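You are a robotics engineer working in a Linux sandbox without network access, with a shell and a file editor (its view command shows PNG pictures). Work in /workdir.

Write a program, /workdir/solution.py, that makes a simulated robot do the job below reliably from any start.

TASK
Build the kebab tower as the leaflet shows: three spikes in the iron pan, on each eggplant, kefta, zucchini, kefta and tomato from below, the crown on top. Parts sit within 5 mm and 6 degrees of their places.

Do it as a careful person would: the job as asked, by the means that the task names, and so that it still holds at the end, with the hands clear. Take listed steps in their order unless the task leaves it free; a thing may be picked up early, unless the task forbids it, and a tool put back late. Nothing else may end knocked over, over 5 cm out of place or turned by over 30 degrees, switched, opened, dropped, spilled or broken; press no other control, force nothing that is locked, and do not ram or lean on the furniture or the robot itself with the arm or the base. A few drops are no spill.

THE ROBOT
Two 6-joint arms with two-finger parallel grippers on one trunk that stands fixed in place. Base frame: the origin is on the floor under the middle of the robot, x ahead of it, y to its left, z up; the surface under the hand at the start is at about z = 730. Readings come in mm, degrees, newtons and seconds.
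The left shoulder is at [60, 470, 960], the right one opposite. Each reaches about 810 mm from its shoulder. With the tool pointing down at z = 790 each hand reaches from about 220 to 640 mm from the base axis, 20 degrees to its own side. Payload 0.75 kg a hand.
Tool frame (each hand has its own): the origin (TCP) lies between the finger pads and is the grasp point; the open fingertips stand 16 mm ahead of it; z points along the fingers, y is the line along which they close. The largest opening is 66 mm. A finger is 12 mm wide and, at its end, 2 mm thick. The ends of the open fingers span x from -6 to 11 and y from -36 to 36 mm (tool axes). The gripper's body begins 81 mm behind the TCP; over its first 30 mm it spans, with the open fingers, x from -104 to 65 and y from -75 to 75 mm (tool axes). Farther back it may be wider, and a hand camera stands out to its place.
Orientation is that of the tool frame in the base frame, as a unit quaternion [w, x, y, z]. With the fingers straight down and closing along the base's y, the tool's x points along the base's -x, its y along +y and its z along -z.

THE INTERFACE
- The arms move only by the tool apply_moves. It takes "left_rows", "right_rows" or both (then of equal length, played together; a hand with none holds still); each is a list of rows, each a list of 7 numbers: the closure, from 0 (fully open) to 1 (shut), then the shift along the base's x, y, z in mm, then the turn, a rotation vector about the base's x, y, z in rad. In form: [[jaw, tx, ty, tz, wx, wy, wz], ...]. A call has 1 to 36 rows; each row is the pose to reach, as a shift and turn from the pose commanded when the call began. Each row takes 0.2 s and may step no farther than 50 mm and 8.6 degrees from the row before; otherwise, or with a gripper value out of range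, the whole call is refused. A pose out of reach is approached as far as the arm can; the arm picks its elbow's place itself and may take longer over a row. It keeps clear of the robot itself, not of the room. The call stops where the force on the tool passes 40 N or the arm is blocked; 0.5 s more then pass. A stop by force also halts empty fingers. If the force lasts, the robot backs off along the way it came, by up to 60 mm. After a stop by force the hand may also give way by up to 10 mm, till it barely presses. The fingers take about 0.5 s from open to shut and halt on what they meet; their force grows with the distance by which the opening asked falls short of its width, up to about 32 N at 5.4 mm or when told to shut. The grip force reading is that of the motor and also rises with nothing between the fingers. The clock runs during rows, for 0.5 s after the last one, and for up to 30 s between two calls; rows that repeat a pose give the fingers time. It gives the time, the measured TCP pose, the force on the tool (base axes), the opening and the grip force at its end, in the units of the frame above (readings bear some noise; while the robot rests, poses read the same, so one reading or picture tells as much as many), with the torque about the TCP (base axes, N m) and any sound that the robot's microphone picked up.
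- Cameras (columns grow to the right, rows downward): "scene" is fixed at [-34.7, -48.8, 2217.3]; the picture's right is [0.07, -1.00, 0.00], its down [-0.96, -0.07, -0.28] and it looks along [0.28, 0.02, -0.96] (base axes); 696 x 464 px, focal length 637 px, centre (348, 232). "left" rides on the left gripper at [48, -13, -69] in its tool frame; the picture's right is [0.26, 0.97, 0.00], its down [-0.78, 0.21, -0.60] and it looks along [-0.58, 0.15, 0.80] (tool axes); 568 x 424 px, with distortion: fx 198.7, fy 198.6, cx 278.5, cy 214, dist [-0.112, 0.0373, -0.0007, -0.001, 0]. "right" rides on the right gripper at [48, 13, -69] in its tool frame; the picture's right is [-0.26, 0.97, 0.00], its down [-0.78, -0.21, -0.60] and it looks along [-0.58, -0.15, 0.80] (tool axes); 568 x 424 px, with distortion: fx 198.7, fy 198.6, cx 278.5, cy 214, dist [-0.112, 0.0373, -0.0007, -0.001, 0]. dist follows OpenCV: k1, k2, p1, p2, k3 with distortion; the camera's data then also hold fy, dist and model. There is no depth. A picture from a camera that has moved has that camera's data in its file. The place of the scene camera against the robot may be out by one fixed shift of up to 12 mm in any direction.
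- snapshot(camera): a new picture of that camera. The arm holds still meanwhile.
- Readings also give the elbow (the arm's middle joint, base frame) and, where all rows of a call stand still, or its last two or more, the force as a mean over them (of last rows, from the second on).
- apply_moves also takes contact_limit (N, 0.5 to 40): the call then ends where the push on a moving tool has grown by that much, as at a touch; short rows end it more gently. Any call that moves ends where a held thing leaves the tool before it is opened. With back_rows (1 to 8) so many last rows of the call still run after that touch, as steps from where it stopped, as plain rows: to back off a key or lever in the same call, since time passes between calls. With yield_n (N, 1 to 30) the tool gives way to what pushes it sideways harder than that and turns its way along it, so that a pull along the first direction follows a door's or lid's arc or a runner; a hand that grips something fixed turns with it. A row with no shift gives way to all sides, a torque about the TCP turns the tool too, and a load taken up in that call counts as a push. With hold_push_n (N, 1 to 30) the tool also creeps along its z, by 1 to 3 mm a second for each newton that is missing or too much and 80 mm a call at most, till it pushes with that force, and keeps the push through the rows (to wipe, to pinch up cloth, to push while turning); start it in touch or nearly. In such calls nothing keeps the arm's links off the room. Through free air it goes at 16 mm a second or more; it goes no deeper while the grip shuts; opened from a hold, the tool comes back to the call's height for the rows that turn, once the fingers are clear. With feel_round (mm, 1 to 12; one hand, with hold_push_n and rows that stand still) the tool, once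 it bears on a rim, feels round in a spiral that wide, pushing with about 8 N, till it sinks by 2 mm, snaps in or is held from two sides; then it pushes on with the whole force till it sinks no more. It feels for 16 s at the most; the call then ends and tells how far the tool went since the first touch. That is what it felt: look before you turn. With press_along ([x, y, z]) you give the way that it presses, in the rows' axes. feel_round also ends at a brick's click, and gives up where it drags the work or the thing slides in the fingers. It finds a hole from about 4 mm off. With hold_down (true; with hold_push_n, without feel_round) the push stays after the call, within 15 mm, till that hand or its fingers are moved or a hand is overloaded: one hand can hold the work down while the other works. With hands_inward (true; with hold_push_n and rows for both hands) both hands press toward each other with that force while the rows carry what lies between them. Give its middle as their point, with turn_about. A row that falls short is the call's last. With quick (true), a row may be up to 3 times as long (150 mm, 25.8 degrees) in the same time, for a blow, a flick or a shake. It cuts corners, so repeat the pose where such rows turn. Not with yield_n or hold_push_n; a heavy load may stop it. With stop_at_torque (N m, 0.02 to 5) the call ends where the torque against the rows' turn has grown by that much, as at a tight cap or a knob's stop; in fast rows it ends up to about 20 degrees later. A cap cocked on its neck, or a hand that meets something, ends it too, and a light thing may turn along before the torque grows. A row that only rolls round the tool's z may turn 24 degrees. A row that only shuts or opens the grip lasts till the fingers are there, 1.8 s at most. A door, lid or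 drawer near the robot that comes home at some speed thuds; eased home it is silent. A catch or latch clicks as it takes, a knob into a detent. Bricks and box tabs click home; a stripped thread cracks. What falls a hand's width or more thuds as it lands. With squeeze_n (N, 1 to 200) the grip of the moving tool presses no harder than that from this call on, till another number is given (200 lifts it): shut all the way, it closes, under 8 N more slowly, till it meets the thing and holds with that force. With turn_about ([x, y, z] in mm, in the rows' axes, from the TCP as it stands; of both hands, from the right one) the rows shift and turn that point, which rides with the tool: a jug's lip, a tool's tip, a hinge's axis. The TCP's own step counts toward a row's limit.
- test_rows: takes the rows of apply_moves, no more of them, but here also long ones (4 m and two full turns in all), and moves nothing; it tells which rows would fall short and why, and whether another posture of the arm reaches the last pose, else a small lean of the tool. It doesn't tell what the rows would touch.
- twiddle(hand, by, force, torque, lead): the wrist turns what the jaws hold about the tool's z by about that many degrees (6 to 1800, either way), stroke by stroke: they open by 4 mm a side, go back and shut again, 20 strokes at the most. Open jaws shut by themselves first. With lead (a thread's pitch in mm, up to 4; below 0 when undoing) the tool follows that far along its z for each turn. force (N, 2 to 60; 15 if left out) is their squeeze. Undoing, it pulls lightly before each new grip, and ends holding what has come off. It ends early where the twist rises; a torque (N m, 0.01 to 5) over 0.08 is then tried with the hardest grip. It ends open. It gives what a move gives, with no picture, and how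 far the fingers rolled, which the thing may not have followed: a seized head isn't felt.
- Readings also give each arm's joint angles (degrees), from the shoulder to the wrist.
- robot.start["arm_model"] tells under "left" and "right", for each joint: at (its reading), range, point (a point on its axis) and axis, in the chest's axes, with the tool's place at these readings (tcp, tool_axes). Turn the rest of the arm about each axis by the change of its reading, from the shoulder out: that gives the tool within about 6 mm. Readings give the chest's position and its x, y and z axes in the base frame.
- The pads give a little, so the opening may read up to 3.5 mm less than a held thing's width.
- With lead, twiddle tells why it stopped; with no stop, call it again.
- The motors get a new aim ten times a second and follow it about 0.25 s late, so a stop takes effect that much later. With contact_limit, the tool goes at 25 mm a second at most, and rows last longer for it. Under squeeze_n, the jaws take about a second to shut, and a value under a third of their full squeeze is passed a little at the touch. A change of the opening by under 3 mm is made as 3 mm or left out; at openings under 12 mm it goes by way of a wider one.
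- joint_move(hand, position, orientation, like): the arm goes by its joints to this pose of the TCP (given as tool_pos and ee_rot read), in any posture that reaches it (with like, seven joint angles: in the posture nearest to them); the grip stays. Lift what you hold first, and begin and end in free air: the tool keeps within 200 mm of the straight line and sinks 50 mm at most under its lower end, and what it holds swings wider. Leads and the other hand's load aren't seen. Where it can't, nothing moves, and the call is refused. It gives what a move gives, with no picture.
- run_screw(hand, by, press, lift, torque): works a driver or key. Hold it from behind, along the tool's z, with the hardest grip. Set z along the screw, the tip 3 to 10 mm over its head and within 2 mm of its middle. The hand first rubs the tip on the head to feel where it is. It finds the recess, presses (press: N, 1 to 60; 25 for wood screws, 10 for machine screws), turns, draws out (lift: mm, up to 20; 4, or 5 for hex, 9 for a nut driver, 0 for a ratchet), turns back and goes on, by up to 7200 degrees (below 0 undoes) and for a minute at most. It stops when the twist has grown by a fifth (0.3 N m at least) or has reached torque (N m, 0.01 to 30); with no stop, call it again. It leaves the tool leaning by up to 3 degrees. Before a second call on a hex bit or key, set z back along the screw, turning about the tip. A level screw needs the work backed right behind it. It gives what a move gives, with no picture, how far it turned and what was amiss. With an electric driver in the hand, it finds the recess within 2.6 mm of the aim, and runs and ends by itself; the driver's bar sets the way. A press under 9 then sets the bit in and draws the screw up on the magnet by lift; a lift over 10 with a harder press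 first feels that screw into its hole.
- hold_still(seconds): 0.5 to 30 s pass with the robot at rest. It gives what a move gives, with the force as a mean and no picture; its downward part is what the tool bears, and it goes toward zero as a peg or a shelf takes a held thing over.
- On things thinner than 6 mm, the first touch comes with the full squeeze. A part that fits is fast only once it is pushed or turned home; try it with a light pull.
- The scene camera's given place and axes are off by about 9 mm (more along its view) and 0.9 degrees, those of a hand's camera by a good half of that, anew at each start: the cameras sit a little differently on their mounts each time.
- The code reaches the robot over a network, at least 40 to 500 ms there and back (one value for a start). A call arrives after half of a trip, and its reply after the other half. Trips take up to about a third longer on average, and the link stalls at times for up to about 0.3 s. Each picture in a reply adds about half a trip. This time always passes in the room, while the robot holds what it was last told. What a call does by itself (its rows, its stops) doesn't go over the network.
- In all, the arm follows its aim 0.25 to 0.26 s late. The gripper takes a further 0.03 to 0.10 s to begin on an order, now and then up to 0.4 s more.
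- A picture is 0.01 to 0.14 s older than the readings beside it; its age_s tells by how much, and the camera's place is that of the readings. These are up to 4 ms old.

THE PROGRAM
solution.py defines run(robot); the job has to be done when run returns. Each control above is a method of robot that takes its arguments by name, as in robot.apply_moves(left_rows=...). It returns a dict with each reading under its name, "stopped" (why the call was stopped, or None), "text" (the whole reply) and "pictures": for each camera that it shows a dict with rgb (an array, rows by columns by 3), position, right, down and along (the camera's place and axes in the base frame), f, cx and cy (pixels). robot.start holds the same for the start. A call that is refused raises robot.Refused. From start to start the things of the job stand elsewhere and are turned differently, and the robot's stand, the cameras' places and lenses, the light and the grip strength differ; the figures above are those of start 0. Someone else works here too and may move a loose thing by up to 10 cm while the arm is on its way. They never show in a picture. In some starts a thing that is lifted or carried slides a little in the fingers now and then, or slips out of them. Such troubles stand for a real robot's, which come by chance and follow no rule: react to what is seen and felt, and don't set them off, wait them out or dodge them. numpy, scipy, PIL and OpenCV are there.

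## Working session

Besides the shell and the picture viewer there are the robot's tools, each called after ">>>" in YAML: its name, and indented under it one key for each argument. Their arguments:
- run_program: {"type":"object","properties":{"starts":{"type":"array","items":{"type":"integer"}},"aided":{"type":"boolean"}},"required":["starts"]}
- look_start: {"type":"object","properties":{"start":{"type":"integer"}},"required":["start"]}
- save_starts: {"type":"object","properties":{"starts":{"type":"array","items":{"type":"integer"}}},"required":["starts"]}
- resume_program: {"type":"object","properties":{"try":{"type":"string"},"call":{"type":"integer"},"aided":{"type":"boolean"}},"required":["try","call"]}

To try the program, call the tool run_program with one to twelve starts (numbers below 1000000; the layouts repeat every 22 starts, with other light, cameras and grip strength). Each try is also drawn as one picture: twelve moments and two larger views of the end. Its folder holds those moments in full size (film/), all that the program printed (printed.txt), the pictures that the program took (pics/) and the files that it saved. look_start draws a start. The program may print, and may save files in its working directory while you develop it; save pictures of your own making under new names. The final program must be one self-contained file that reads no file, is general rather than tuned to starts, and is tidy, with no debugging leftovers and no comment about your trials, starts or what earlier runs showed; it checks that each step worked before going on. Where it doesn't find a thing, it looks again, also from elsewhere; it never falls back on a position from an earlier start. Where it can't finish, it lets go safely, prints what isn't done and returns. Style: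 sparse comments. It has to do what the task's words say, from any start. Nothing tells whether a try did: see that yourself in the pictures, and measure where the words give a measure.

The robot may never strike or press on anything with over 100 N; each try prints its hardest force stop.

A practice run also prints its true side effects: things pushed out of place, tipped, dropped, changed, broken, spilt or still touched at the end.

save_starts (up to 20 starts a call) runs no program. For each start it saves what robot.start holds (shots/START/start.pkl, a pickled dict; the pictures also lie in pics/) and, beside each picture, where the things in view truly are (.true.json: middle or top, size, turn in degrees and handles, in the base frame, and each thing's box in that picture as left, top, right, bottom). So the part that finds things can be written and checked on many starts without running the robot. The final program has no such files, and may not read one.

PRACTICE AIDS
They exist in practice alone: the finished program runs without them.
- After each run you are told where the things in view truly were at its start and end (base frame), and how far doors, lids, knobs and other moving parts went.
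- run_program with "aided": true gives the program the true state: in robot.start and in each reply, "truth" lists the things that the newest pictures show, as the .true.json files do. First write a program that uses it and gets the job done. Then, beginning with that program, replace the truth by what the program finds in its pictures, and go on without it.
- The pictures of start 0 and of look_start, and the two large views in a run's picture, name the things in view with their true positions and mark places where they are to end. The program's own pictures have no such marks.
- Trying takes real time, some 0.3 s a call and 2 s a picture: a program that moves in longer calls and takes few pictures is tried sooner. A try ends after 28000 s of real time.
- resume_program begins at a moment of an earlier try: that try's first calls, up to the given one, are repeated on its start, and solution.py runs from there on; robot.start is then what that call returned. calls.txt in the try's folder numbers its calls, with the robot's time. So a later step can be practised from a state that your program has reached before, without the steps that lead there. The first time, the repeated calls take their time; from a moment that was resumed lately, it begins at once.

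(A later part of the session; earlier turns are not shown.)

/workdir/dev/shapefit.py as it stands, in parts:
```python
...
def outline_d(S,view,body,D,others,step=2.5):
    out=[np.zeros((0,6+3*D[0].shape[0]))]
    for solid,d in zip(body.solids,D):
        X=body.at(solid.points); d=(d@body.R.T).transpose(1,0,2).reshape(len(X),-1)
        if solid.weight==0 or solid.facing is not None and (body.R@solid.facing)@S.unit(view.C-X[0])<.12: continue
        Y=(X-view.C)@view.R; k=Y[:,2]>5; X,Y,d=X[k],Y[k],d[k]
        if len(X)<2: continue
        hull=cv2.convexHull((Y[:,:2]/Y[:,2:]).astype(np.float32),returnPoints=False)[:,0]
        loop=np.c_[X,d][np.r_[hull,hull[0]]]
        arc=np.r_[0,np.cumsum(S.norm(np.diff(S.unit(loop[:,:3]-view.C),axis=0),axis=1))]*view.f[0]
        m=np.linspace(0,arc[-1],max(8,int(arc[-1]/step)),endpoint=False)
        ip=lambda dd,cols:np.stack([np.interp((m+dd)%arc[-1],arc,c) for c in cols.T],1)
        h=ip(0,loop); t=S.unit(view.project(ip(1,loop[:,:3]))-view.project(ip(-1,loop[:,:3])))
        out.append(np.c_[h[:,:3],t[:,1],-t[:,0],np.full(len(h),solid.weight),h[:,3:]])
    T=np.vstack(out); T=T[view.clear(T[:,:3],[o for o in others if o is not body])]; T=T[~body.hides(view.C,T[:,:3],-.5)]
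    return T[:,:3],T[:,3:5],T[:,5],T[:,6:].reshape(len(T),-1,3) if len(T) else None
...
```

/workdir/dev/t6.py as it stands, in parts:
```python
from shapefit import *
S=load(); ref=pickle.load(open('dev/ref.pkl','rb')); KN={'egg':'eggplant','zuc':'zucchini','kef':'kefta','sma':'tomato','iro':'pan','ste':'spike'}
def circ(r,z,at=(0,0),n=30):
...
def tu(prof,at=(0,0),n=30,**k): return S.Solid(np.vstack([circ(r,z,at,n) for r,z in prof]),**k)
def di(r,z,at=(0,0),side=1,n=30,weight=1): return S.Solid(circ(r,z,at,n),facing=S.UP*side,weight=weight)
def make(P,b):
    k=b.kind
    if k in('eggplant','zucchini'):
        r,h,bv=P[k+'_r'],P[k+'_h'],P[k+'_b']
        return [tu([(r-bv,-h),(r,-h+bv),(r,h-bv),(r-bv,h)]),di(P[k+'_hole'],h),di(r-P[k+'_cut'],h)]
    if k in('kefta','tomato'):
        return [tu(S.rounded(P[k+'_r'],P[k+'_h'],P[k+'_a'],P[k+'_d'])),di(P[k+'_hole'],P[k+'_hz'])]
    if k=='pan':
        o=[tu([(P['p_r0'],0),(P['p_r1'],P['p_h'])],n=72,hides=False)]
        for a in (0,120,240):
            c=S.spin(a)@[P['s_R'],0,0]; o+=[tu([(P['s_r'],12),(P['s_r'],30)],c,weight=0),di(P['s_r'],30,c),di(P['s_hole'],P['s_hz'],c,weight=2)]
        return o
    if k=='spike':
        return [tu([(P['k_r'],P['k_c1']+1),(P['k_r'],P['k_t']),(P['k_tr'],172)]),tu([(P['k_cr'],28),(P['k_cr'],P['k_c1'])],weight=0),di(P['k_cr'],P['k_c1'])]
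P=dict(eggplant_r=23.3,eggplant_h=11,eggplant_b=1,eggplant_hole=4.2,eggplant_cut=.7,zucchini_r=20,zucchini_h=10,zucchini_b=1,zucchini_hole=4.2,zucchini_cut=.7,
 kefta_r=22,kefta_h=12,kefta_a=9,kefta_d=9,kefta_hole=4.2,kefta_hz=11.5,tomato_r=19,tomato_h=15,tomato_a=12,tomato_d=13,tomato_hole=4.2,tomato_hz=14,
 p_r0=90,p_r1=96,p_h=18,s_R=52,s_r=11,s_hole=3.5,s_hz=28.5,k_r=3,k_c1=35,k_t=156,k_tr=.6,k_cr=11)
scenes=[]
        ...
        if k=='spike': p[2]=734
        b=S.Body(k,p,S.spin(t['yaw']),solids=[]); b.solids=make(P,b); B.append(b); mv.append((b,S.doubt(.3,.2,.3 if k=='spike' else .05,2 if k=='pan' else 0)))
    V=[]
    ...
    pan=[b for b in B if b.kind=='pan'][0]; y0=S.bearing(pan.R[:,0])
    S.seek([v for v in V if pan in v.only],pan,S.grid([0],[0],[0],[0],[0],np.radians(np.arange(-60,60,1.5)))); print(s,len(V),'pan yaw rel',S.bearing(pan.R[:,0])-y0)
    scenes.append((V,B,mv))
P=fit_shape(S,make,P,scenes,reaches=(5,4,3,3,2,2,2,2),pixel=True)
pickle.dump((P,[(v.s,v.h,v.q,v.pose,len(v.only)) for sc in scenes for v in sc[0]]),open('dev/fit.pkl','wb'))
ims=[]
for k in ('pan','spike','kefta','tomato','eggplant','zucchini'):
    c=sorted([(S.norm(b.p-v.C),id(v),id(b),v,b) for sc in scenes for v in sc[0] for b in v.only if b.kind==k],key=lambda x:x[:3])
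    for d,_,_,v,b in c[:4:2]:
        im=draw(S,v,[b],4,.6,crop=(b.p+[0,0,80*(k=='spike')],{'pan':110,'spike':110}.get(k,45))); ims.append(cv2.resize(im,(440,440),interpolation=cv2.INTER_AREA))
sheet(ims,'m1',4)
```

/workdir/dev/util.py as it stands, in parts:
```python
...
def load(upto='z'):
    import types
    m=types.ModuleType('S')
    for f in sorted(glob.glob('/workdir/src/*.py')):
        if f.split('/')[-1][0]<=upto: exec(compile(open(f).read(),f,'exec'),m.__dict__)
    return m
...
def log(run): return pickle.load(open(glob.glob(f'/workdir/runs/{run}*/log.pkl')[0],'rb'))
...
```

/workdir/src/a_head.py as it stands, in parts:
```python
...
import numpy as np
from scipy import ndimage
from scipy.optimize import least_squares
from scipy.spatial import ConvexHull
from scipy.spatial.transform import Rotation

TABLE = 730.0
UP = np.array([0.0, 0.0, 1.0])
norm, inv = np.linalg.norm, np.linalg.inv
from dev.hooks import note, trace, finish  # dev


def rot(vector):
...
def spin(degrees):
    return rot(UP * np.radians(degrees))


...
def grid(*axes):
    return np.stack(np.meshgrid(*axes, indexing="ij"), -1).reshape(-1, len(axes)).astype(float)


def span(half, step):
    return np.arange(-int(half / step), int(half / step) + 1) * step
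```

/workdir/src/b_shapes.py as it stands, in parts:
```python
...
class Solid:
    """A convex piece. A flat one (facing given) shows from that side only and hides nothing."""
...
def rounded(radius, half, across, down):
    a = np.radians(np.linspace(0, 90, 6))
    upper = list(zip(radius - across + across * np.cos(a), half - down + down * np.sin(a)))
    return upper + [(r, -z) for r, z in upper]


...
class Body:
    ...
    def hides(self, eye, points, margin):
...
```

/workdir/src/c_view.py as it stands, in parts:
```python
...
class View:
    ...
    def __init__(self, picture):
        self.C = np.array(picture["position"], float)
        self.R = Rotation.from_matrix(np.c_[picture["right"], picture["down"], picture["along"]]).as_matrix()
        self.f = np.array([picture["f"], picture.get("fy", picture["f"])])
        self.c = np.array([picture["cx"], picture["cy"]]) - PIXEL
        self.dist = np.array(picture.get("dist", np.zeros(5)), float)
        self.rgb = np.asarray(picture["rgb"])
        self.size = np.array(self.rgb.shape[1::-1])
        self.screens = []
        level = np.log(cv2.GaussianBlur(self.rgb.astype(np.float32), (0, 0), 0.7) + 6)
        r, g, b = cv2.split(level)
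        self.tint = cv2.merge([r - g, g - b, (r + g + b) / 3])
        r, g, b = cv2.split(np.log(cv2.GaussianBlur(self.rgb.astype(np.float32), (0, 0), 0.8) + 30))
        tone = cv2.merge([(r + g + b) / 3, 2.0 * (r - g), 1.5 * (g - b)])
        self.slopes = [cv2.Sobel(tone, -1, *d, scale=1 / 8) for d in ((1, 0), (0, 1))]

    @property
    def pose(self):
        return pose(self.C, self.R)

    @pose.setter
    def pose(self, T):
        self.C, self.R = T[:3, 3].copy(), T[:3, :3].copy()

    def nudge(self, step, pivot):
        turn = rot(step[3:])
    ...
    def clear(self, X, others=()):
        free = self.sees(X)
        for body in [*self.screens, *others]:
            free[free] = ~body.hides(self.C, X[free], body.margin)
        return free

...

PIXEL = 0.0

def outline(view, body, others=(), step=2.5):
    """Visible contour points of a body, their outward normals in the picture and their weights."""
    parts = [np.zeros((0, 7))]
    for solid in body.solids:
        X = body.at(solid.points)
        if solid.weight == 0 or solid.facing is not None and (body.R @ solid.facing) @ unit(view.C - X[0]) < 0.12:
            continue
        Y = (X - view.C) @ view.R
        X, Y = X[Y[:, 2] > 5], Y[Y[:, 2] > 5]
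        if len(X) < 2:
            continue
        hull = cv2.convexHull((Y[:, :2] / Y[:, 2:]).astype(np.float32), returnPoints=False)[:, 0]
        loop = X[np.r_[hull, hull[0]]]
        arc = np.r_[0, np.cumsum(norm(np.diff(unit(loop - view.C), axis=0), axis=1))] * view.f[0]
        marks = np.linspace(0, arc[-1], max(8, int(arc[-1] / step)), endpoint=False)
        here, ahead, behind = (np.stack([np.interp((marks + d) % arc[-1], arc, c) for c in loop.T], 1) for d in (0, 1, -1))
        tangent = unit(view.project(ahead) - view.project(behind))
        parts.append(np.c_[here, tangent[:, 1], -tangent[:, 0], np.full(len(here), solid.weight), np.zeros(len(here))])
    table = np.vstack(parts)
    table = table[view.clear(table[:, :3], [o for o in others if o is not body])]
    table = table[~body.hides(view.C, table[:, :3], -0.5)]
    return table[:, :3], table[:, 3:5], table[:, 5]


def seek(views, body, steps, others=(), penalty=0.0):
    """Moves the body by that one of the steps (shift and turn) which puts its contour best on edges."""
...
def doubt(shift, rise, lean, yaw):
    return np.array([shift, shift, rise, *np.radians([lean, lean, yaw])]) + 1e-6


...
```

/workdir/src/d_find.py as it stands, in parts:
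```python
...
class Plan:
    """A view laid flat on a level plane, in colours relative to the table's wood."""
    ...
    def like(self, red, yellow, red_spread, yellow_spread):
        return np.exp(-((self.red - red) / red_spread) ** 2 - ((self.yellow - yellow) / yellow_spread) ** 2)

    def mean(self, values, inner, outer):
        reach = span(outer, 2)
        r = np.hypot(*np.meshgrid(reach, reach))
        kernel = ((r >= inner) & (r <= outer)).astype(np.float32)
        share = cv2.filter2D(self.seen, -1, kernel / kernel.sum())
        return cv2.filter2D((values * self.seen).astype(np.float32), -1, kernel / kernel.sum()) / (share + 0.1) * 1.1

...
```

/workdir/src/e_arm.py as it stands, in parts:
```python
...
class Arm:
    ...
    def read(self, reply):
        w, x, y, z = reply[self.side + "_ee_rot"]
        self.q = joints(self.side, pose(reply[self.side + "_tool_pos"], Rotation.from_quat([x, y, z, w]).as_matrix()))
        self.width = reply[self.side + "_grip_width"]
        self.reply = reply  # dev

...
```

View /workdir/v/m1.png

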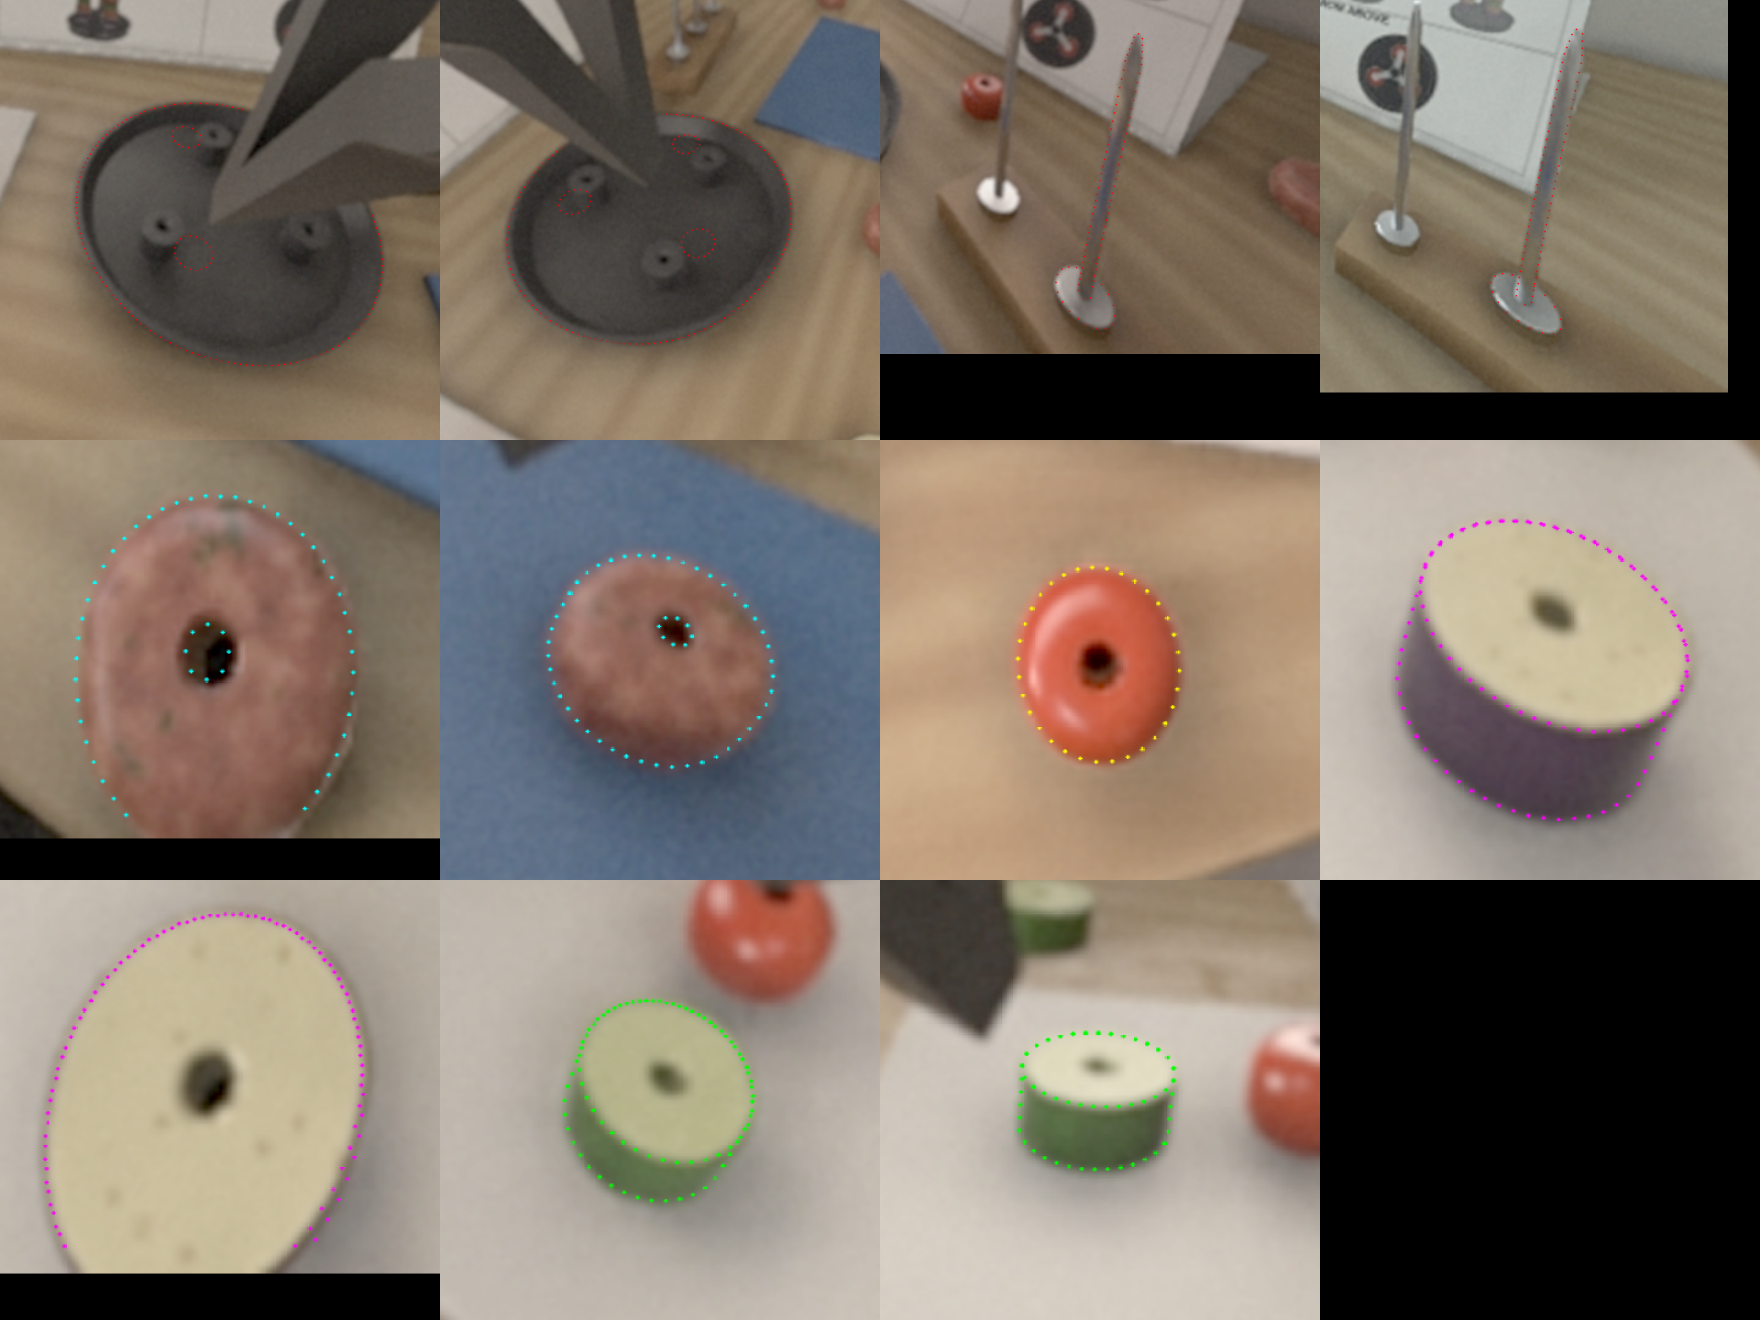

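```bash
cd /workdir && python3 - <<'EOF'
p='/workdir/src/c_view.py'; s=open(p).read()
old=s[s.index("        r, g, b = cv2.split(np.log(cv2.GaussianBlur(self.rgb.astype(np.float32), (0, 0), 0.8) + 30))"):s.index("    @property\n    def pose")]
new='''        tone = cv2.GaussianBlur((self.rgb.astype(np.float32) + 30) ** GAMMA, (0, 0), 0.8)
        around = cv2.GaussianBlur(tone, (0, 0), 5) * GAMMA
        mix = np.array([[1 / 3, 1 / 3, 1 / 3], [2, -2, 0], [0, 1.5, -1.5]], np.float32)
        self.slopes = [cv2.transform(cv2.Sobel(tone, -1, *d, scale=1 / 8) / around, mix) for d in ((1, 0), (0, 1))]

'''
s=s.replace(old,new).replace("PIXEL = 0.0","PIXEL = 0.5\nGAMMA = 1.0")
s=s.replace("table = table[~body.hides(view.C, table[:, :3], -0.5)]","table = table[~body.hides(view.C, table[:, :3], -0.7)]")
open(p,'w').write(s)
p='dev/t6.py'; s=open(p).read()
s=s.replace("S=load();","S=load(); S.GAMMA=float(sys.argv[1]);")
s=s.replace("tu([(P['s_r'],12),(P['s_r'],30)],c,weight=0)","tu([(P['s_r'],12),(P['s_r'],27)],c,weight=0)")
s=s.replace("return [tu([(r-bv,-h),(r,-h+bv),(r,h-bv),(r-bv,h)]),di(P[k+'_hole'],h),di(r-P[k+'_cut'],h)]","return [tu([(r,-h),(r,h)]),di(P[k+'_hole'],h),di(r-P[k+'_cut'],h)]")
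s=s.replace("return [tu(S.rounded(P[k+'_r'],P[k+'_h'],P[k+'_a'],P[k+'_d'])),","return [tu(S.rounded(P[k+'_r'],P[k+'_h'],P[k+'_a'],P[k+'_d']),hides=False),")
s=s.replace("tu([(P['k_cr'],28),(P['k_cr'],P['k_c1'])],weight=0)","tu([(P['k_cr'],22),(P['k_cr'],P['k_c1'])],weight=0)").replace("k_c1=35","k_c1=29").replace("k_r=3,","k_r=2.5,").replace("tomato_a=12,tomato_d=13","tomato_a=12,tomato_d=12")
s=s.replace("pixel=True)","pixel=True,fixed=('eggplant_b','zucchini_b','tomato_h','kefta_h'),prior=1.5)")
open(p,'w').write(s)
EOF
sed -i 's/X\[:,:3\],-.5/X[:,:3],-.7/; s/T\[:,:3\],-.5/T[:,:3],-.7/' dev/shapefit.py
for g in 0.1 2 1; do python3 dev/t6.py $g | tail -2; done; python3 dev/t6.py 1 | head -6
```

```text
reach 2 mean|miss| 0.369 bias 0.129 shift [-0.14  0.65]
eggplant_r=22.53(0.04), eggplant_h=10.47(0.06), eggplant_hole=3.22(0.06), eggplant_cut=-0.08(0.04), zucchini_r=19.30(0.05), zucchini_h=9.14(0.06), zucchini_hole=3.25(0.07), zucchini_cut=-0.07(0.06), kefta_r=21.77(0.06), kefta_a=9.15(0.46), kefta_d=7.12(0.25), kefta_hole=3.47(0.06), kefta_hz=11.10(0.11), tomato_r=18.34(0.23), tomato_a=11.92(1.50), tomato_d=9.67(1.45), tomato_hole=2.66(0.38), tomato_hz=13.60(1.45), p_r0=88.86(0.10), p_r1=94.93(0.08), p_h=19.67(0.15), s_R=52.77(0.14), s_r=9.80(0.16), s_hole=3.58(0.13), s_hz=26.52(0.18), k_r=2.50(0.04), k_c1=28.82(0.17), k_t=160.82(0.97), k_tr=1.11(0.16), k_cr=11.14(0.07)
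reach 2 mean|miss| 0.34 bias 0.085 shift [-0.05  0.47]
eggplant_r=22.54(0.04), eggplant_h=10.97(0.06), eggplant_hole=4.03(0.06), eggplant_cut=0.11(0.04), zucchini_r=19.32(0.05), zucchini_h=9.77(0.06), zucchini_hole=4.05(0.08), zucchini_cut=0.20(0.06), kefta_r=21.74(0.05), kefta_a=7.75(0.37), kefta_d=7.13(0.28), kefta_hole=4.09(0.06), kefta_hz=11.26(0.11), tomato_r=18.56(0.23), tomato_a=11.74(1.50), tomato_d=9.45(1.45), tomato_hole=4.15(0.40), tomato_hz=13.50(1.45), p_r0=88.88(0.10), p_r1=95.46(0.07), p_h=20.82(0.14), s_R=52.84(0.14), s_r=9.41(0.15), s_hole=4.23(0.14), s_hz=26.69(0.18), k_r=2.74(0.04), k_c1=29.21(0.17), k_t=160.43(0.93), k_tr=1.22(0.15), k_cr=10.93(0.07)
reach 2 mean|miss| 0.336 bias 0.099 shift [-0.07  0.55]
eggplant_r=22.56(0.04), eggplant_h=10.68(0.06), eggplant_hole=3.63(0.06), eggplant_cut=0.02(0.04), zucchini_r=19.31(0.05), zucchini_h=9.44(0.06), zucchini_hole=3.67(0.07), zucchini_cut=0.04(0.06), kefta_r=21.76(0.05), kefta_a=8.49(0.41), kefta_d=7.07(0.25), kefta_hole=3.80(0.06), kefta_hz=11.18(0.11), tomato_r=18.43(0.23), tomato_a=11.84(1.50), tomato_d=9.48(1.45), tomato_hole=3.67(0.40), tomato_hz=13.51(1.46), p_r0=88.87(0.10), p_r1=95.21(0.08), p_h=20.22(0.14), s_R=52.30(0.19), s_r=9.49(0.15), s_hole=3.91(1.50), s_hz=26.29(1.50), k_r=2.62(0.04), k_c1=29.04(0.16), k_t=160.60(0.94), k_tr=1.16(0.15), k_cr=11.04(0.07)
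0 33 pan yaw rel -1.5000000000000142
1 10 pan yaw rel -27.0
2 9 pan yaw rel -21.0
4 9 pan yaw rel -22.49999999999997
10 11 pan yaw rel -24.0
13 20 pan yaw rel 1.5
```

View /workdir/v/m1.png

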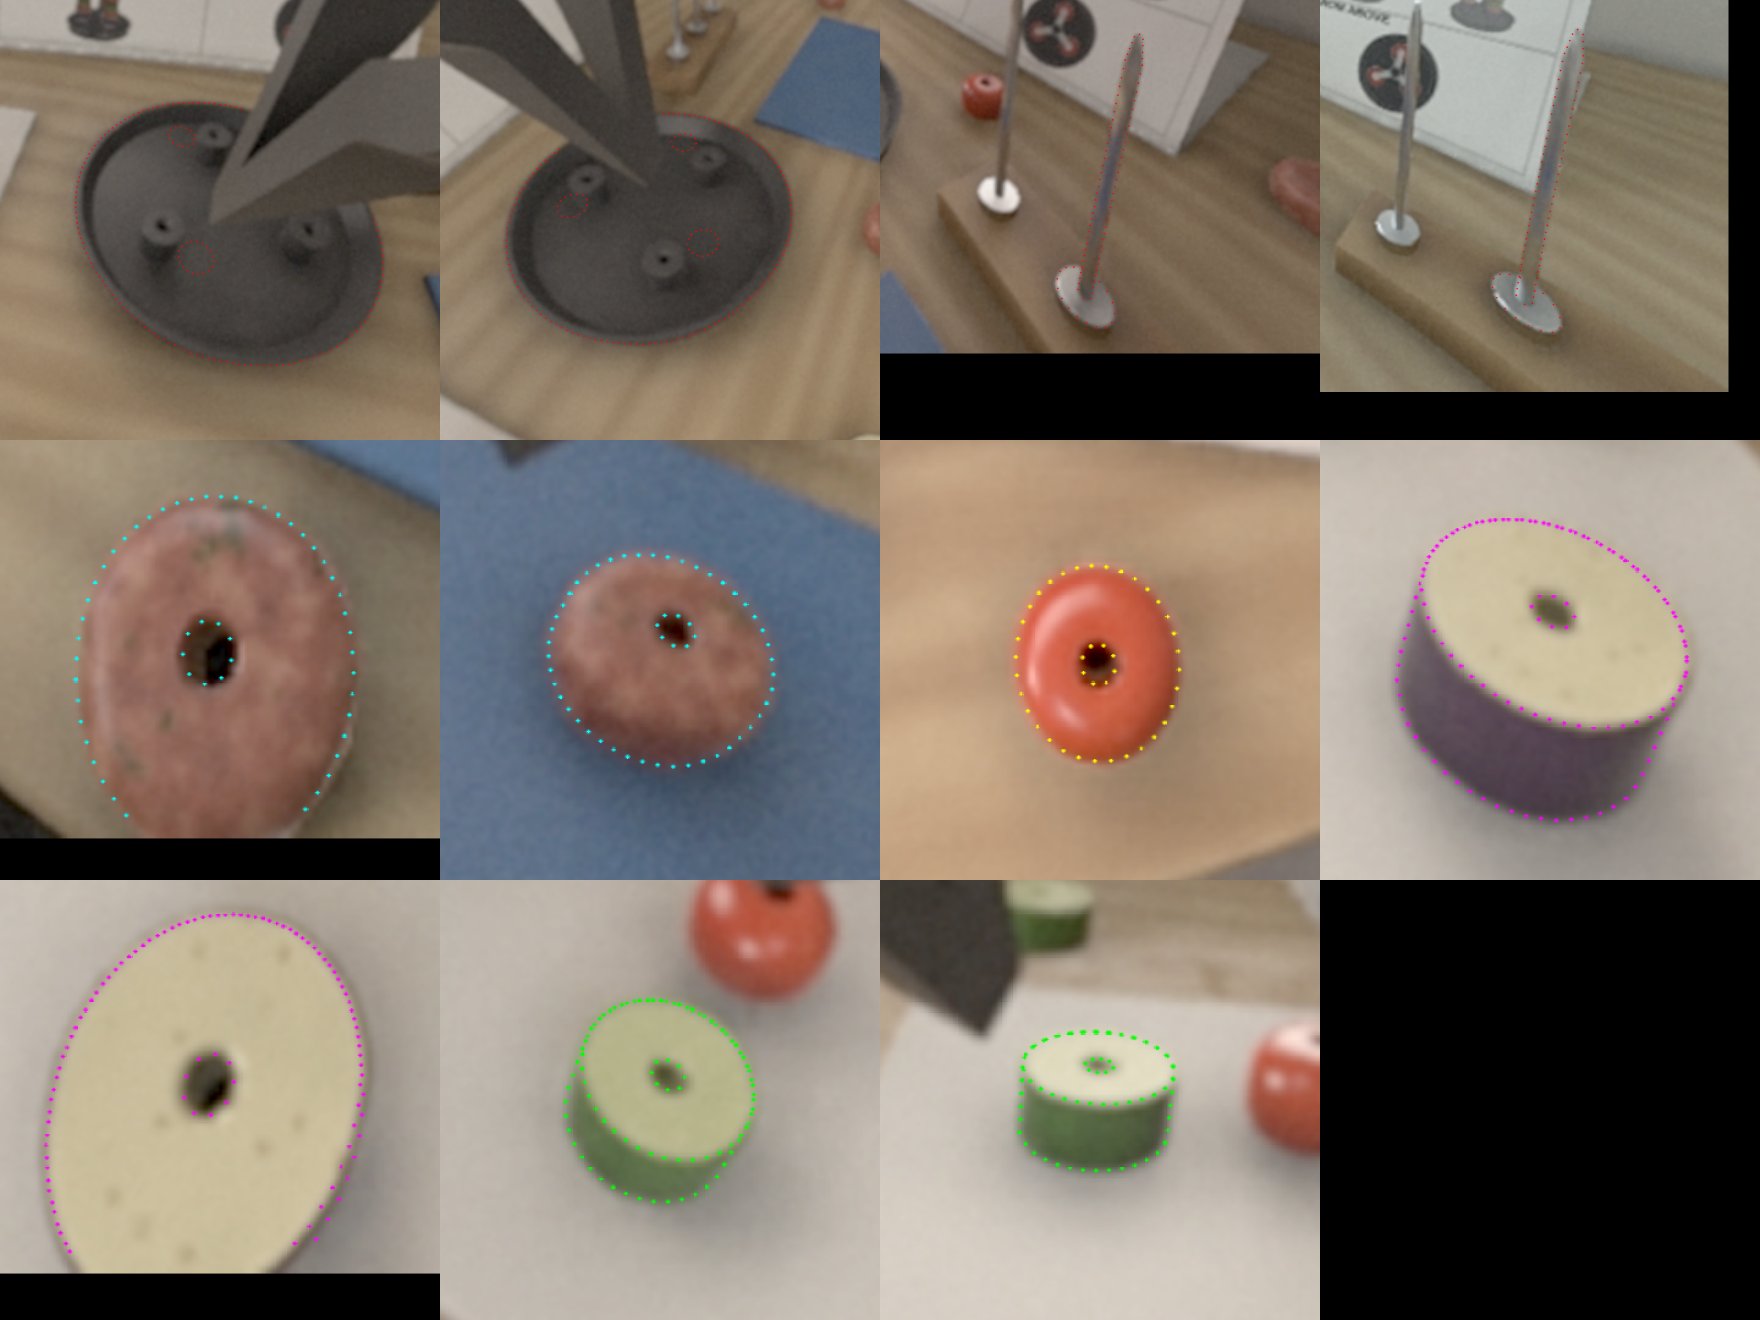

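```bash
cd /workdir && python3 - <<'EOF'
p='/workdir/src/c_view.py'; s=open(p).read()
s=s.replace("** GAMMA","** 2").replace("* GAMMA","* 2").replace("\nGAMMA = 1.0","").replace("\n\nPIXEL = 0.5\n","").replace("- PIXEL","- 0.5")
open(p,'w').write(s)
p='dev/t6.py'; s=open(p).read()
s=s.replace(" S.GAMMA=float(sys.argv[1]);","")
s=s.replace("return [tu([(r,-h),(r,h)]),di(P[k+'_hole'],h),di(r-P[k+'_cut'],h)]","return [tu([(r-bv,-h),(r,-h+2),(r,h-2),(r-bv,h)]),di(P[k+'_hole'],h),di(r-P[k+'_cut'],h)]")
s=s.replace("fixed=('eggplant_b','zucchini_b',","fixed=(").replace("(P['s_r'],27)],c,weight=0)","(P['s_r'],26)],c,weight=0,hides=False)")
s=s.replace("S.spin(t['yaw'])","S.spin(t['yaw']+30)").replace("np.arange(-60,60,1.5)","np.arange(-1,1.1,1)").replace("s_R=52","s_R=54")
s=s.replace("""    if k=='spike':
        return""","""    if k=='crown':
        o=[tu([(P['n_r0'],P['c_h']+1),(P['n_r1'],P['n_z1']),(P['n_r2'],P['n_z2'])])]
        for a in (0,120,240):
            R=S.spin(a); c=R@[P['c_R'],0,0]
            o+=[tu([(P['c_r'],0),(P['c_r'],P['c_h'])],c,weight=.3),di(P['c_r'],P['c_h'],c)]
            o+=[S.Solid(np.array([[16,y*P['c_w'],P['c_h']],[44,y*P['c_w'],P['c_h']]])@R.T,hides=False,weight=.5) for y in (1,-1)]
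        return o
    if k=='spike':
        return""").replace("k_cr=11)","k_cr=11,n_r0=10,n_r1=13,n_z1=36,n_r2=10,n_z2=42,c_h=16,c_R=54,c_r=10,c_w=7)")
s=s.replace("    scenes.append((V,B,mv))","""    from scipy import ndimage
    acc=0
    for v in V:
        pl=S.Plan(v,16); acc=acc+pl.mean(pl.like(-.17,-.25,.1,.12),0,25)*(S.norm(pl.X-v.C,axis=-1)<450)-pl.mean(pl.like(-.17,-.25,.1,.12),70,90)
    m=(pl.X[...,0]>520)&(pl.X[...,0]<730)&(pl.X[...,1]<-300)&(pl.X[...,1]>-540); p=pl.X.reshape(-1,3)[np.argmax((acc*m).ravel())]; p[2]=730
    W=[v for v in V if S.norm(p-v.C)<450 and v.clear(p[None]+[0,0,20])[0]]; best=[]
    for yaw in range(0,120,8):
        c=S.Body('crown',p,S.spin(yaw),solids=[]); c.solids=make(P,c); best.append((S.seek(W,c,S.grid(S.span(24,2),S.span(24,2),[0],[0],[0],[0])),yaw,c))
    sc,_,c=max(best); print('crown',p,c.p,sc,len(W)); B.append(c); mv.append((c,S.doubt(5,.1,.05,5)))
    for v in W: v.only.append(c)
    scenes.append((V,B,mv))""")
s=s.replace("for k in ('pan','spike','kefta','tomato','eggplant','zucchini'):","for k in ('pan','crown','eggplant'):").replace("c[:4:2]","c[:8:2]").replace("'spike':110}","'spike':110,'crown':70}")
open(p,'w').write(s)
EOF
python3 dev/t6.py
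```

```text
0 32 pan yaw rel -1.0
crown [ 649. -426.  730.] [ 639. -428.  730.] 0.4620357682612376 2
1 10 pan yaw rel -1.0
crown [ 641. -476.  730.] [ 633. -472.  730.] 0.3713656766516638 2
2 9 pan yaw rel 1.0000000000000142
crown [ 595. -394.  730.] [ 599. -418.  730.] 0.3350719103602477 1
4 9 pan yaw rel 1.0
crown [ 521. -428.  730.] [ 497. -412.  730.] 0.1694205622079063 3
10 12 pan yaw rel -1.0
crown [ 561. -302.  730.] [ 563. -292.  730.] 0.20334839953010603 5
13 20 pan yaw rel -0.9999999999999929
crown [ 671. -432.  730.] [ 663. -430.  730.] 0.43919242241775996 2
reach 5 mean|miss| 0.964 bias 0.006 shift [-0.07  0.47]
reach 4 mean|miss| 0.477 bias 0.046 shift [-0.08  0.53]
reach 3 mean|miss| 0.392 bias 0.072 shift [-0.08  0.5 ]
reach 3 mean|miss| 0.38 bias 0.077 shift [-0.08  0.48]
reach 2 mean|miss| 0.332 bias 0.081 shift [-0.06  0.48]
reach 2 mean|miss| 0.33 bias 0.08 shift [-0.06  0.46]
reach 2 mean|miss| 0.329 bias 0.079 shift [-0.06  0.46]
reach 2 mean|miss| 0.329 bias 0.078 shift [-0.06  0.45]
eggplant_r=22.50(0.87), eggplant_h=10.97(0.06), eggplant_b=-0.06(0.87), eggplant_hole=4.05(0.06), eggplant_cut=0.04(0.87), zucchini_r=19.53(0.07), zucchini_h=9.81(0.07), zucchini_b=0.22(0.08), zucchini_hole=4.09(0.08), zucchini_cut=0.39(0.08), kefta_r=21.73(0.05), kefta_a=7.95(0.38), kefta_d=6.98(0.27), kefta_hole=4.09(0.06), kefta_hz=11.26(0.12), tomato_r=18.56(0.23), tomato_a=11.78(1.50), tomato_d=9.63(1.45), tomato_hole=4.18(0.40), tomato_hz=13.71(1.46), p_r0=88.93(0.10), p_r1=95.46(0.07), p_h=20.80(0.15), s_R=53.52(0.19), s_r=10.03(0.22), s_hole=3.17(0.18), s_hz=28.29(0.22), k_r=2.75(0.03), k_c1=29.18(0.16), k_t=160.31(0.93), k_tr=1.24(0.15), k_cr=10.93(0.07), n_r0=12.36(0.49), n_r1=13.48(0.51), n_z1=33.62(1.09), n_r2=9.30(1.12), n_z2=38.81(1.07), c_h=14.76(0.59),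 c_R=49.59(0.35), c_r=10.05(0.21), c_w=8.57(0.25)
```

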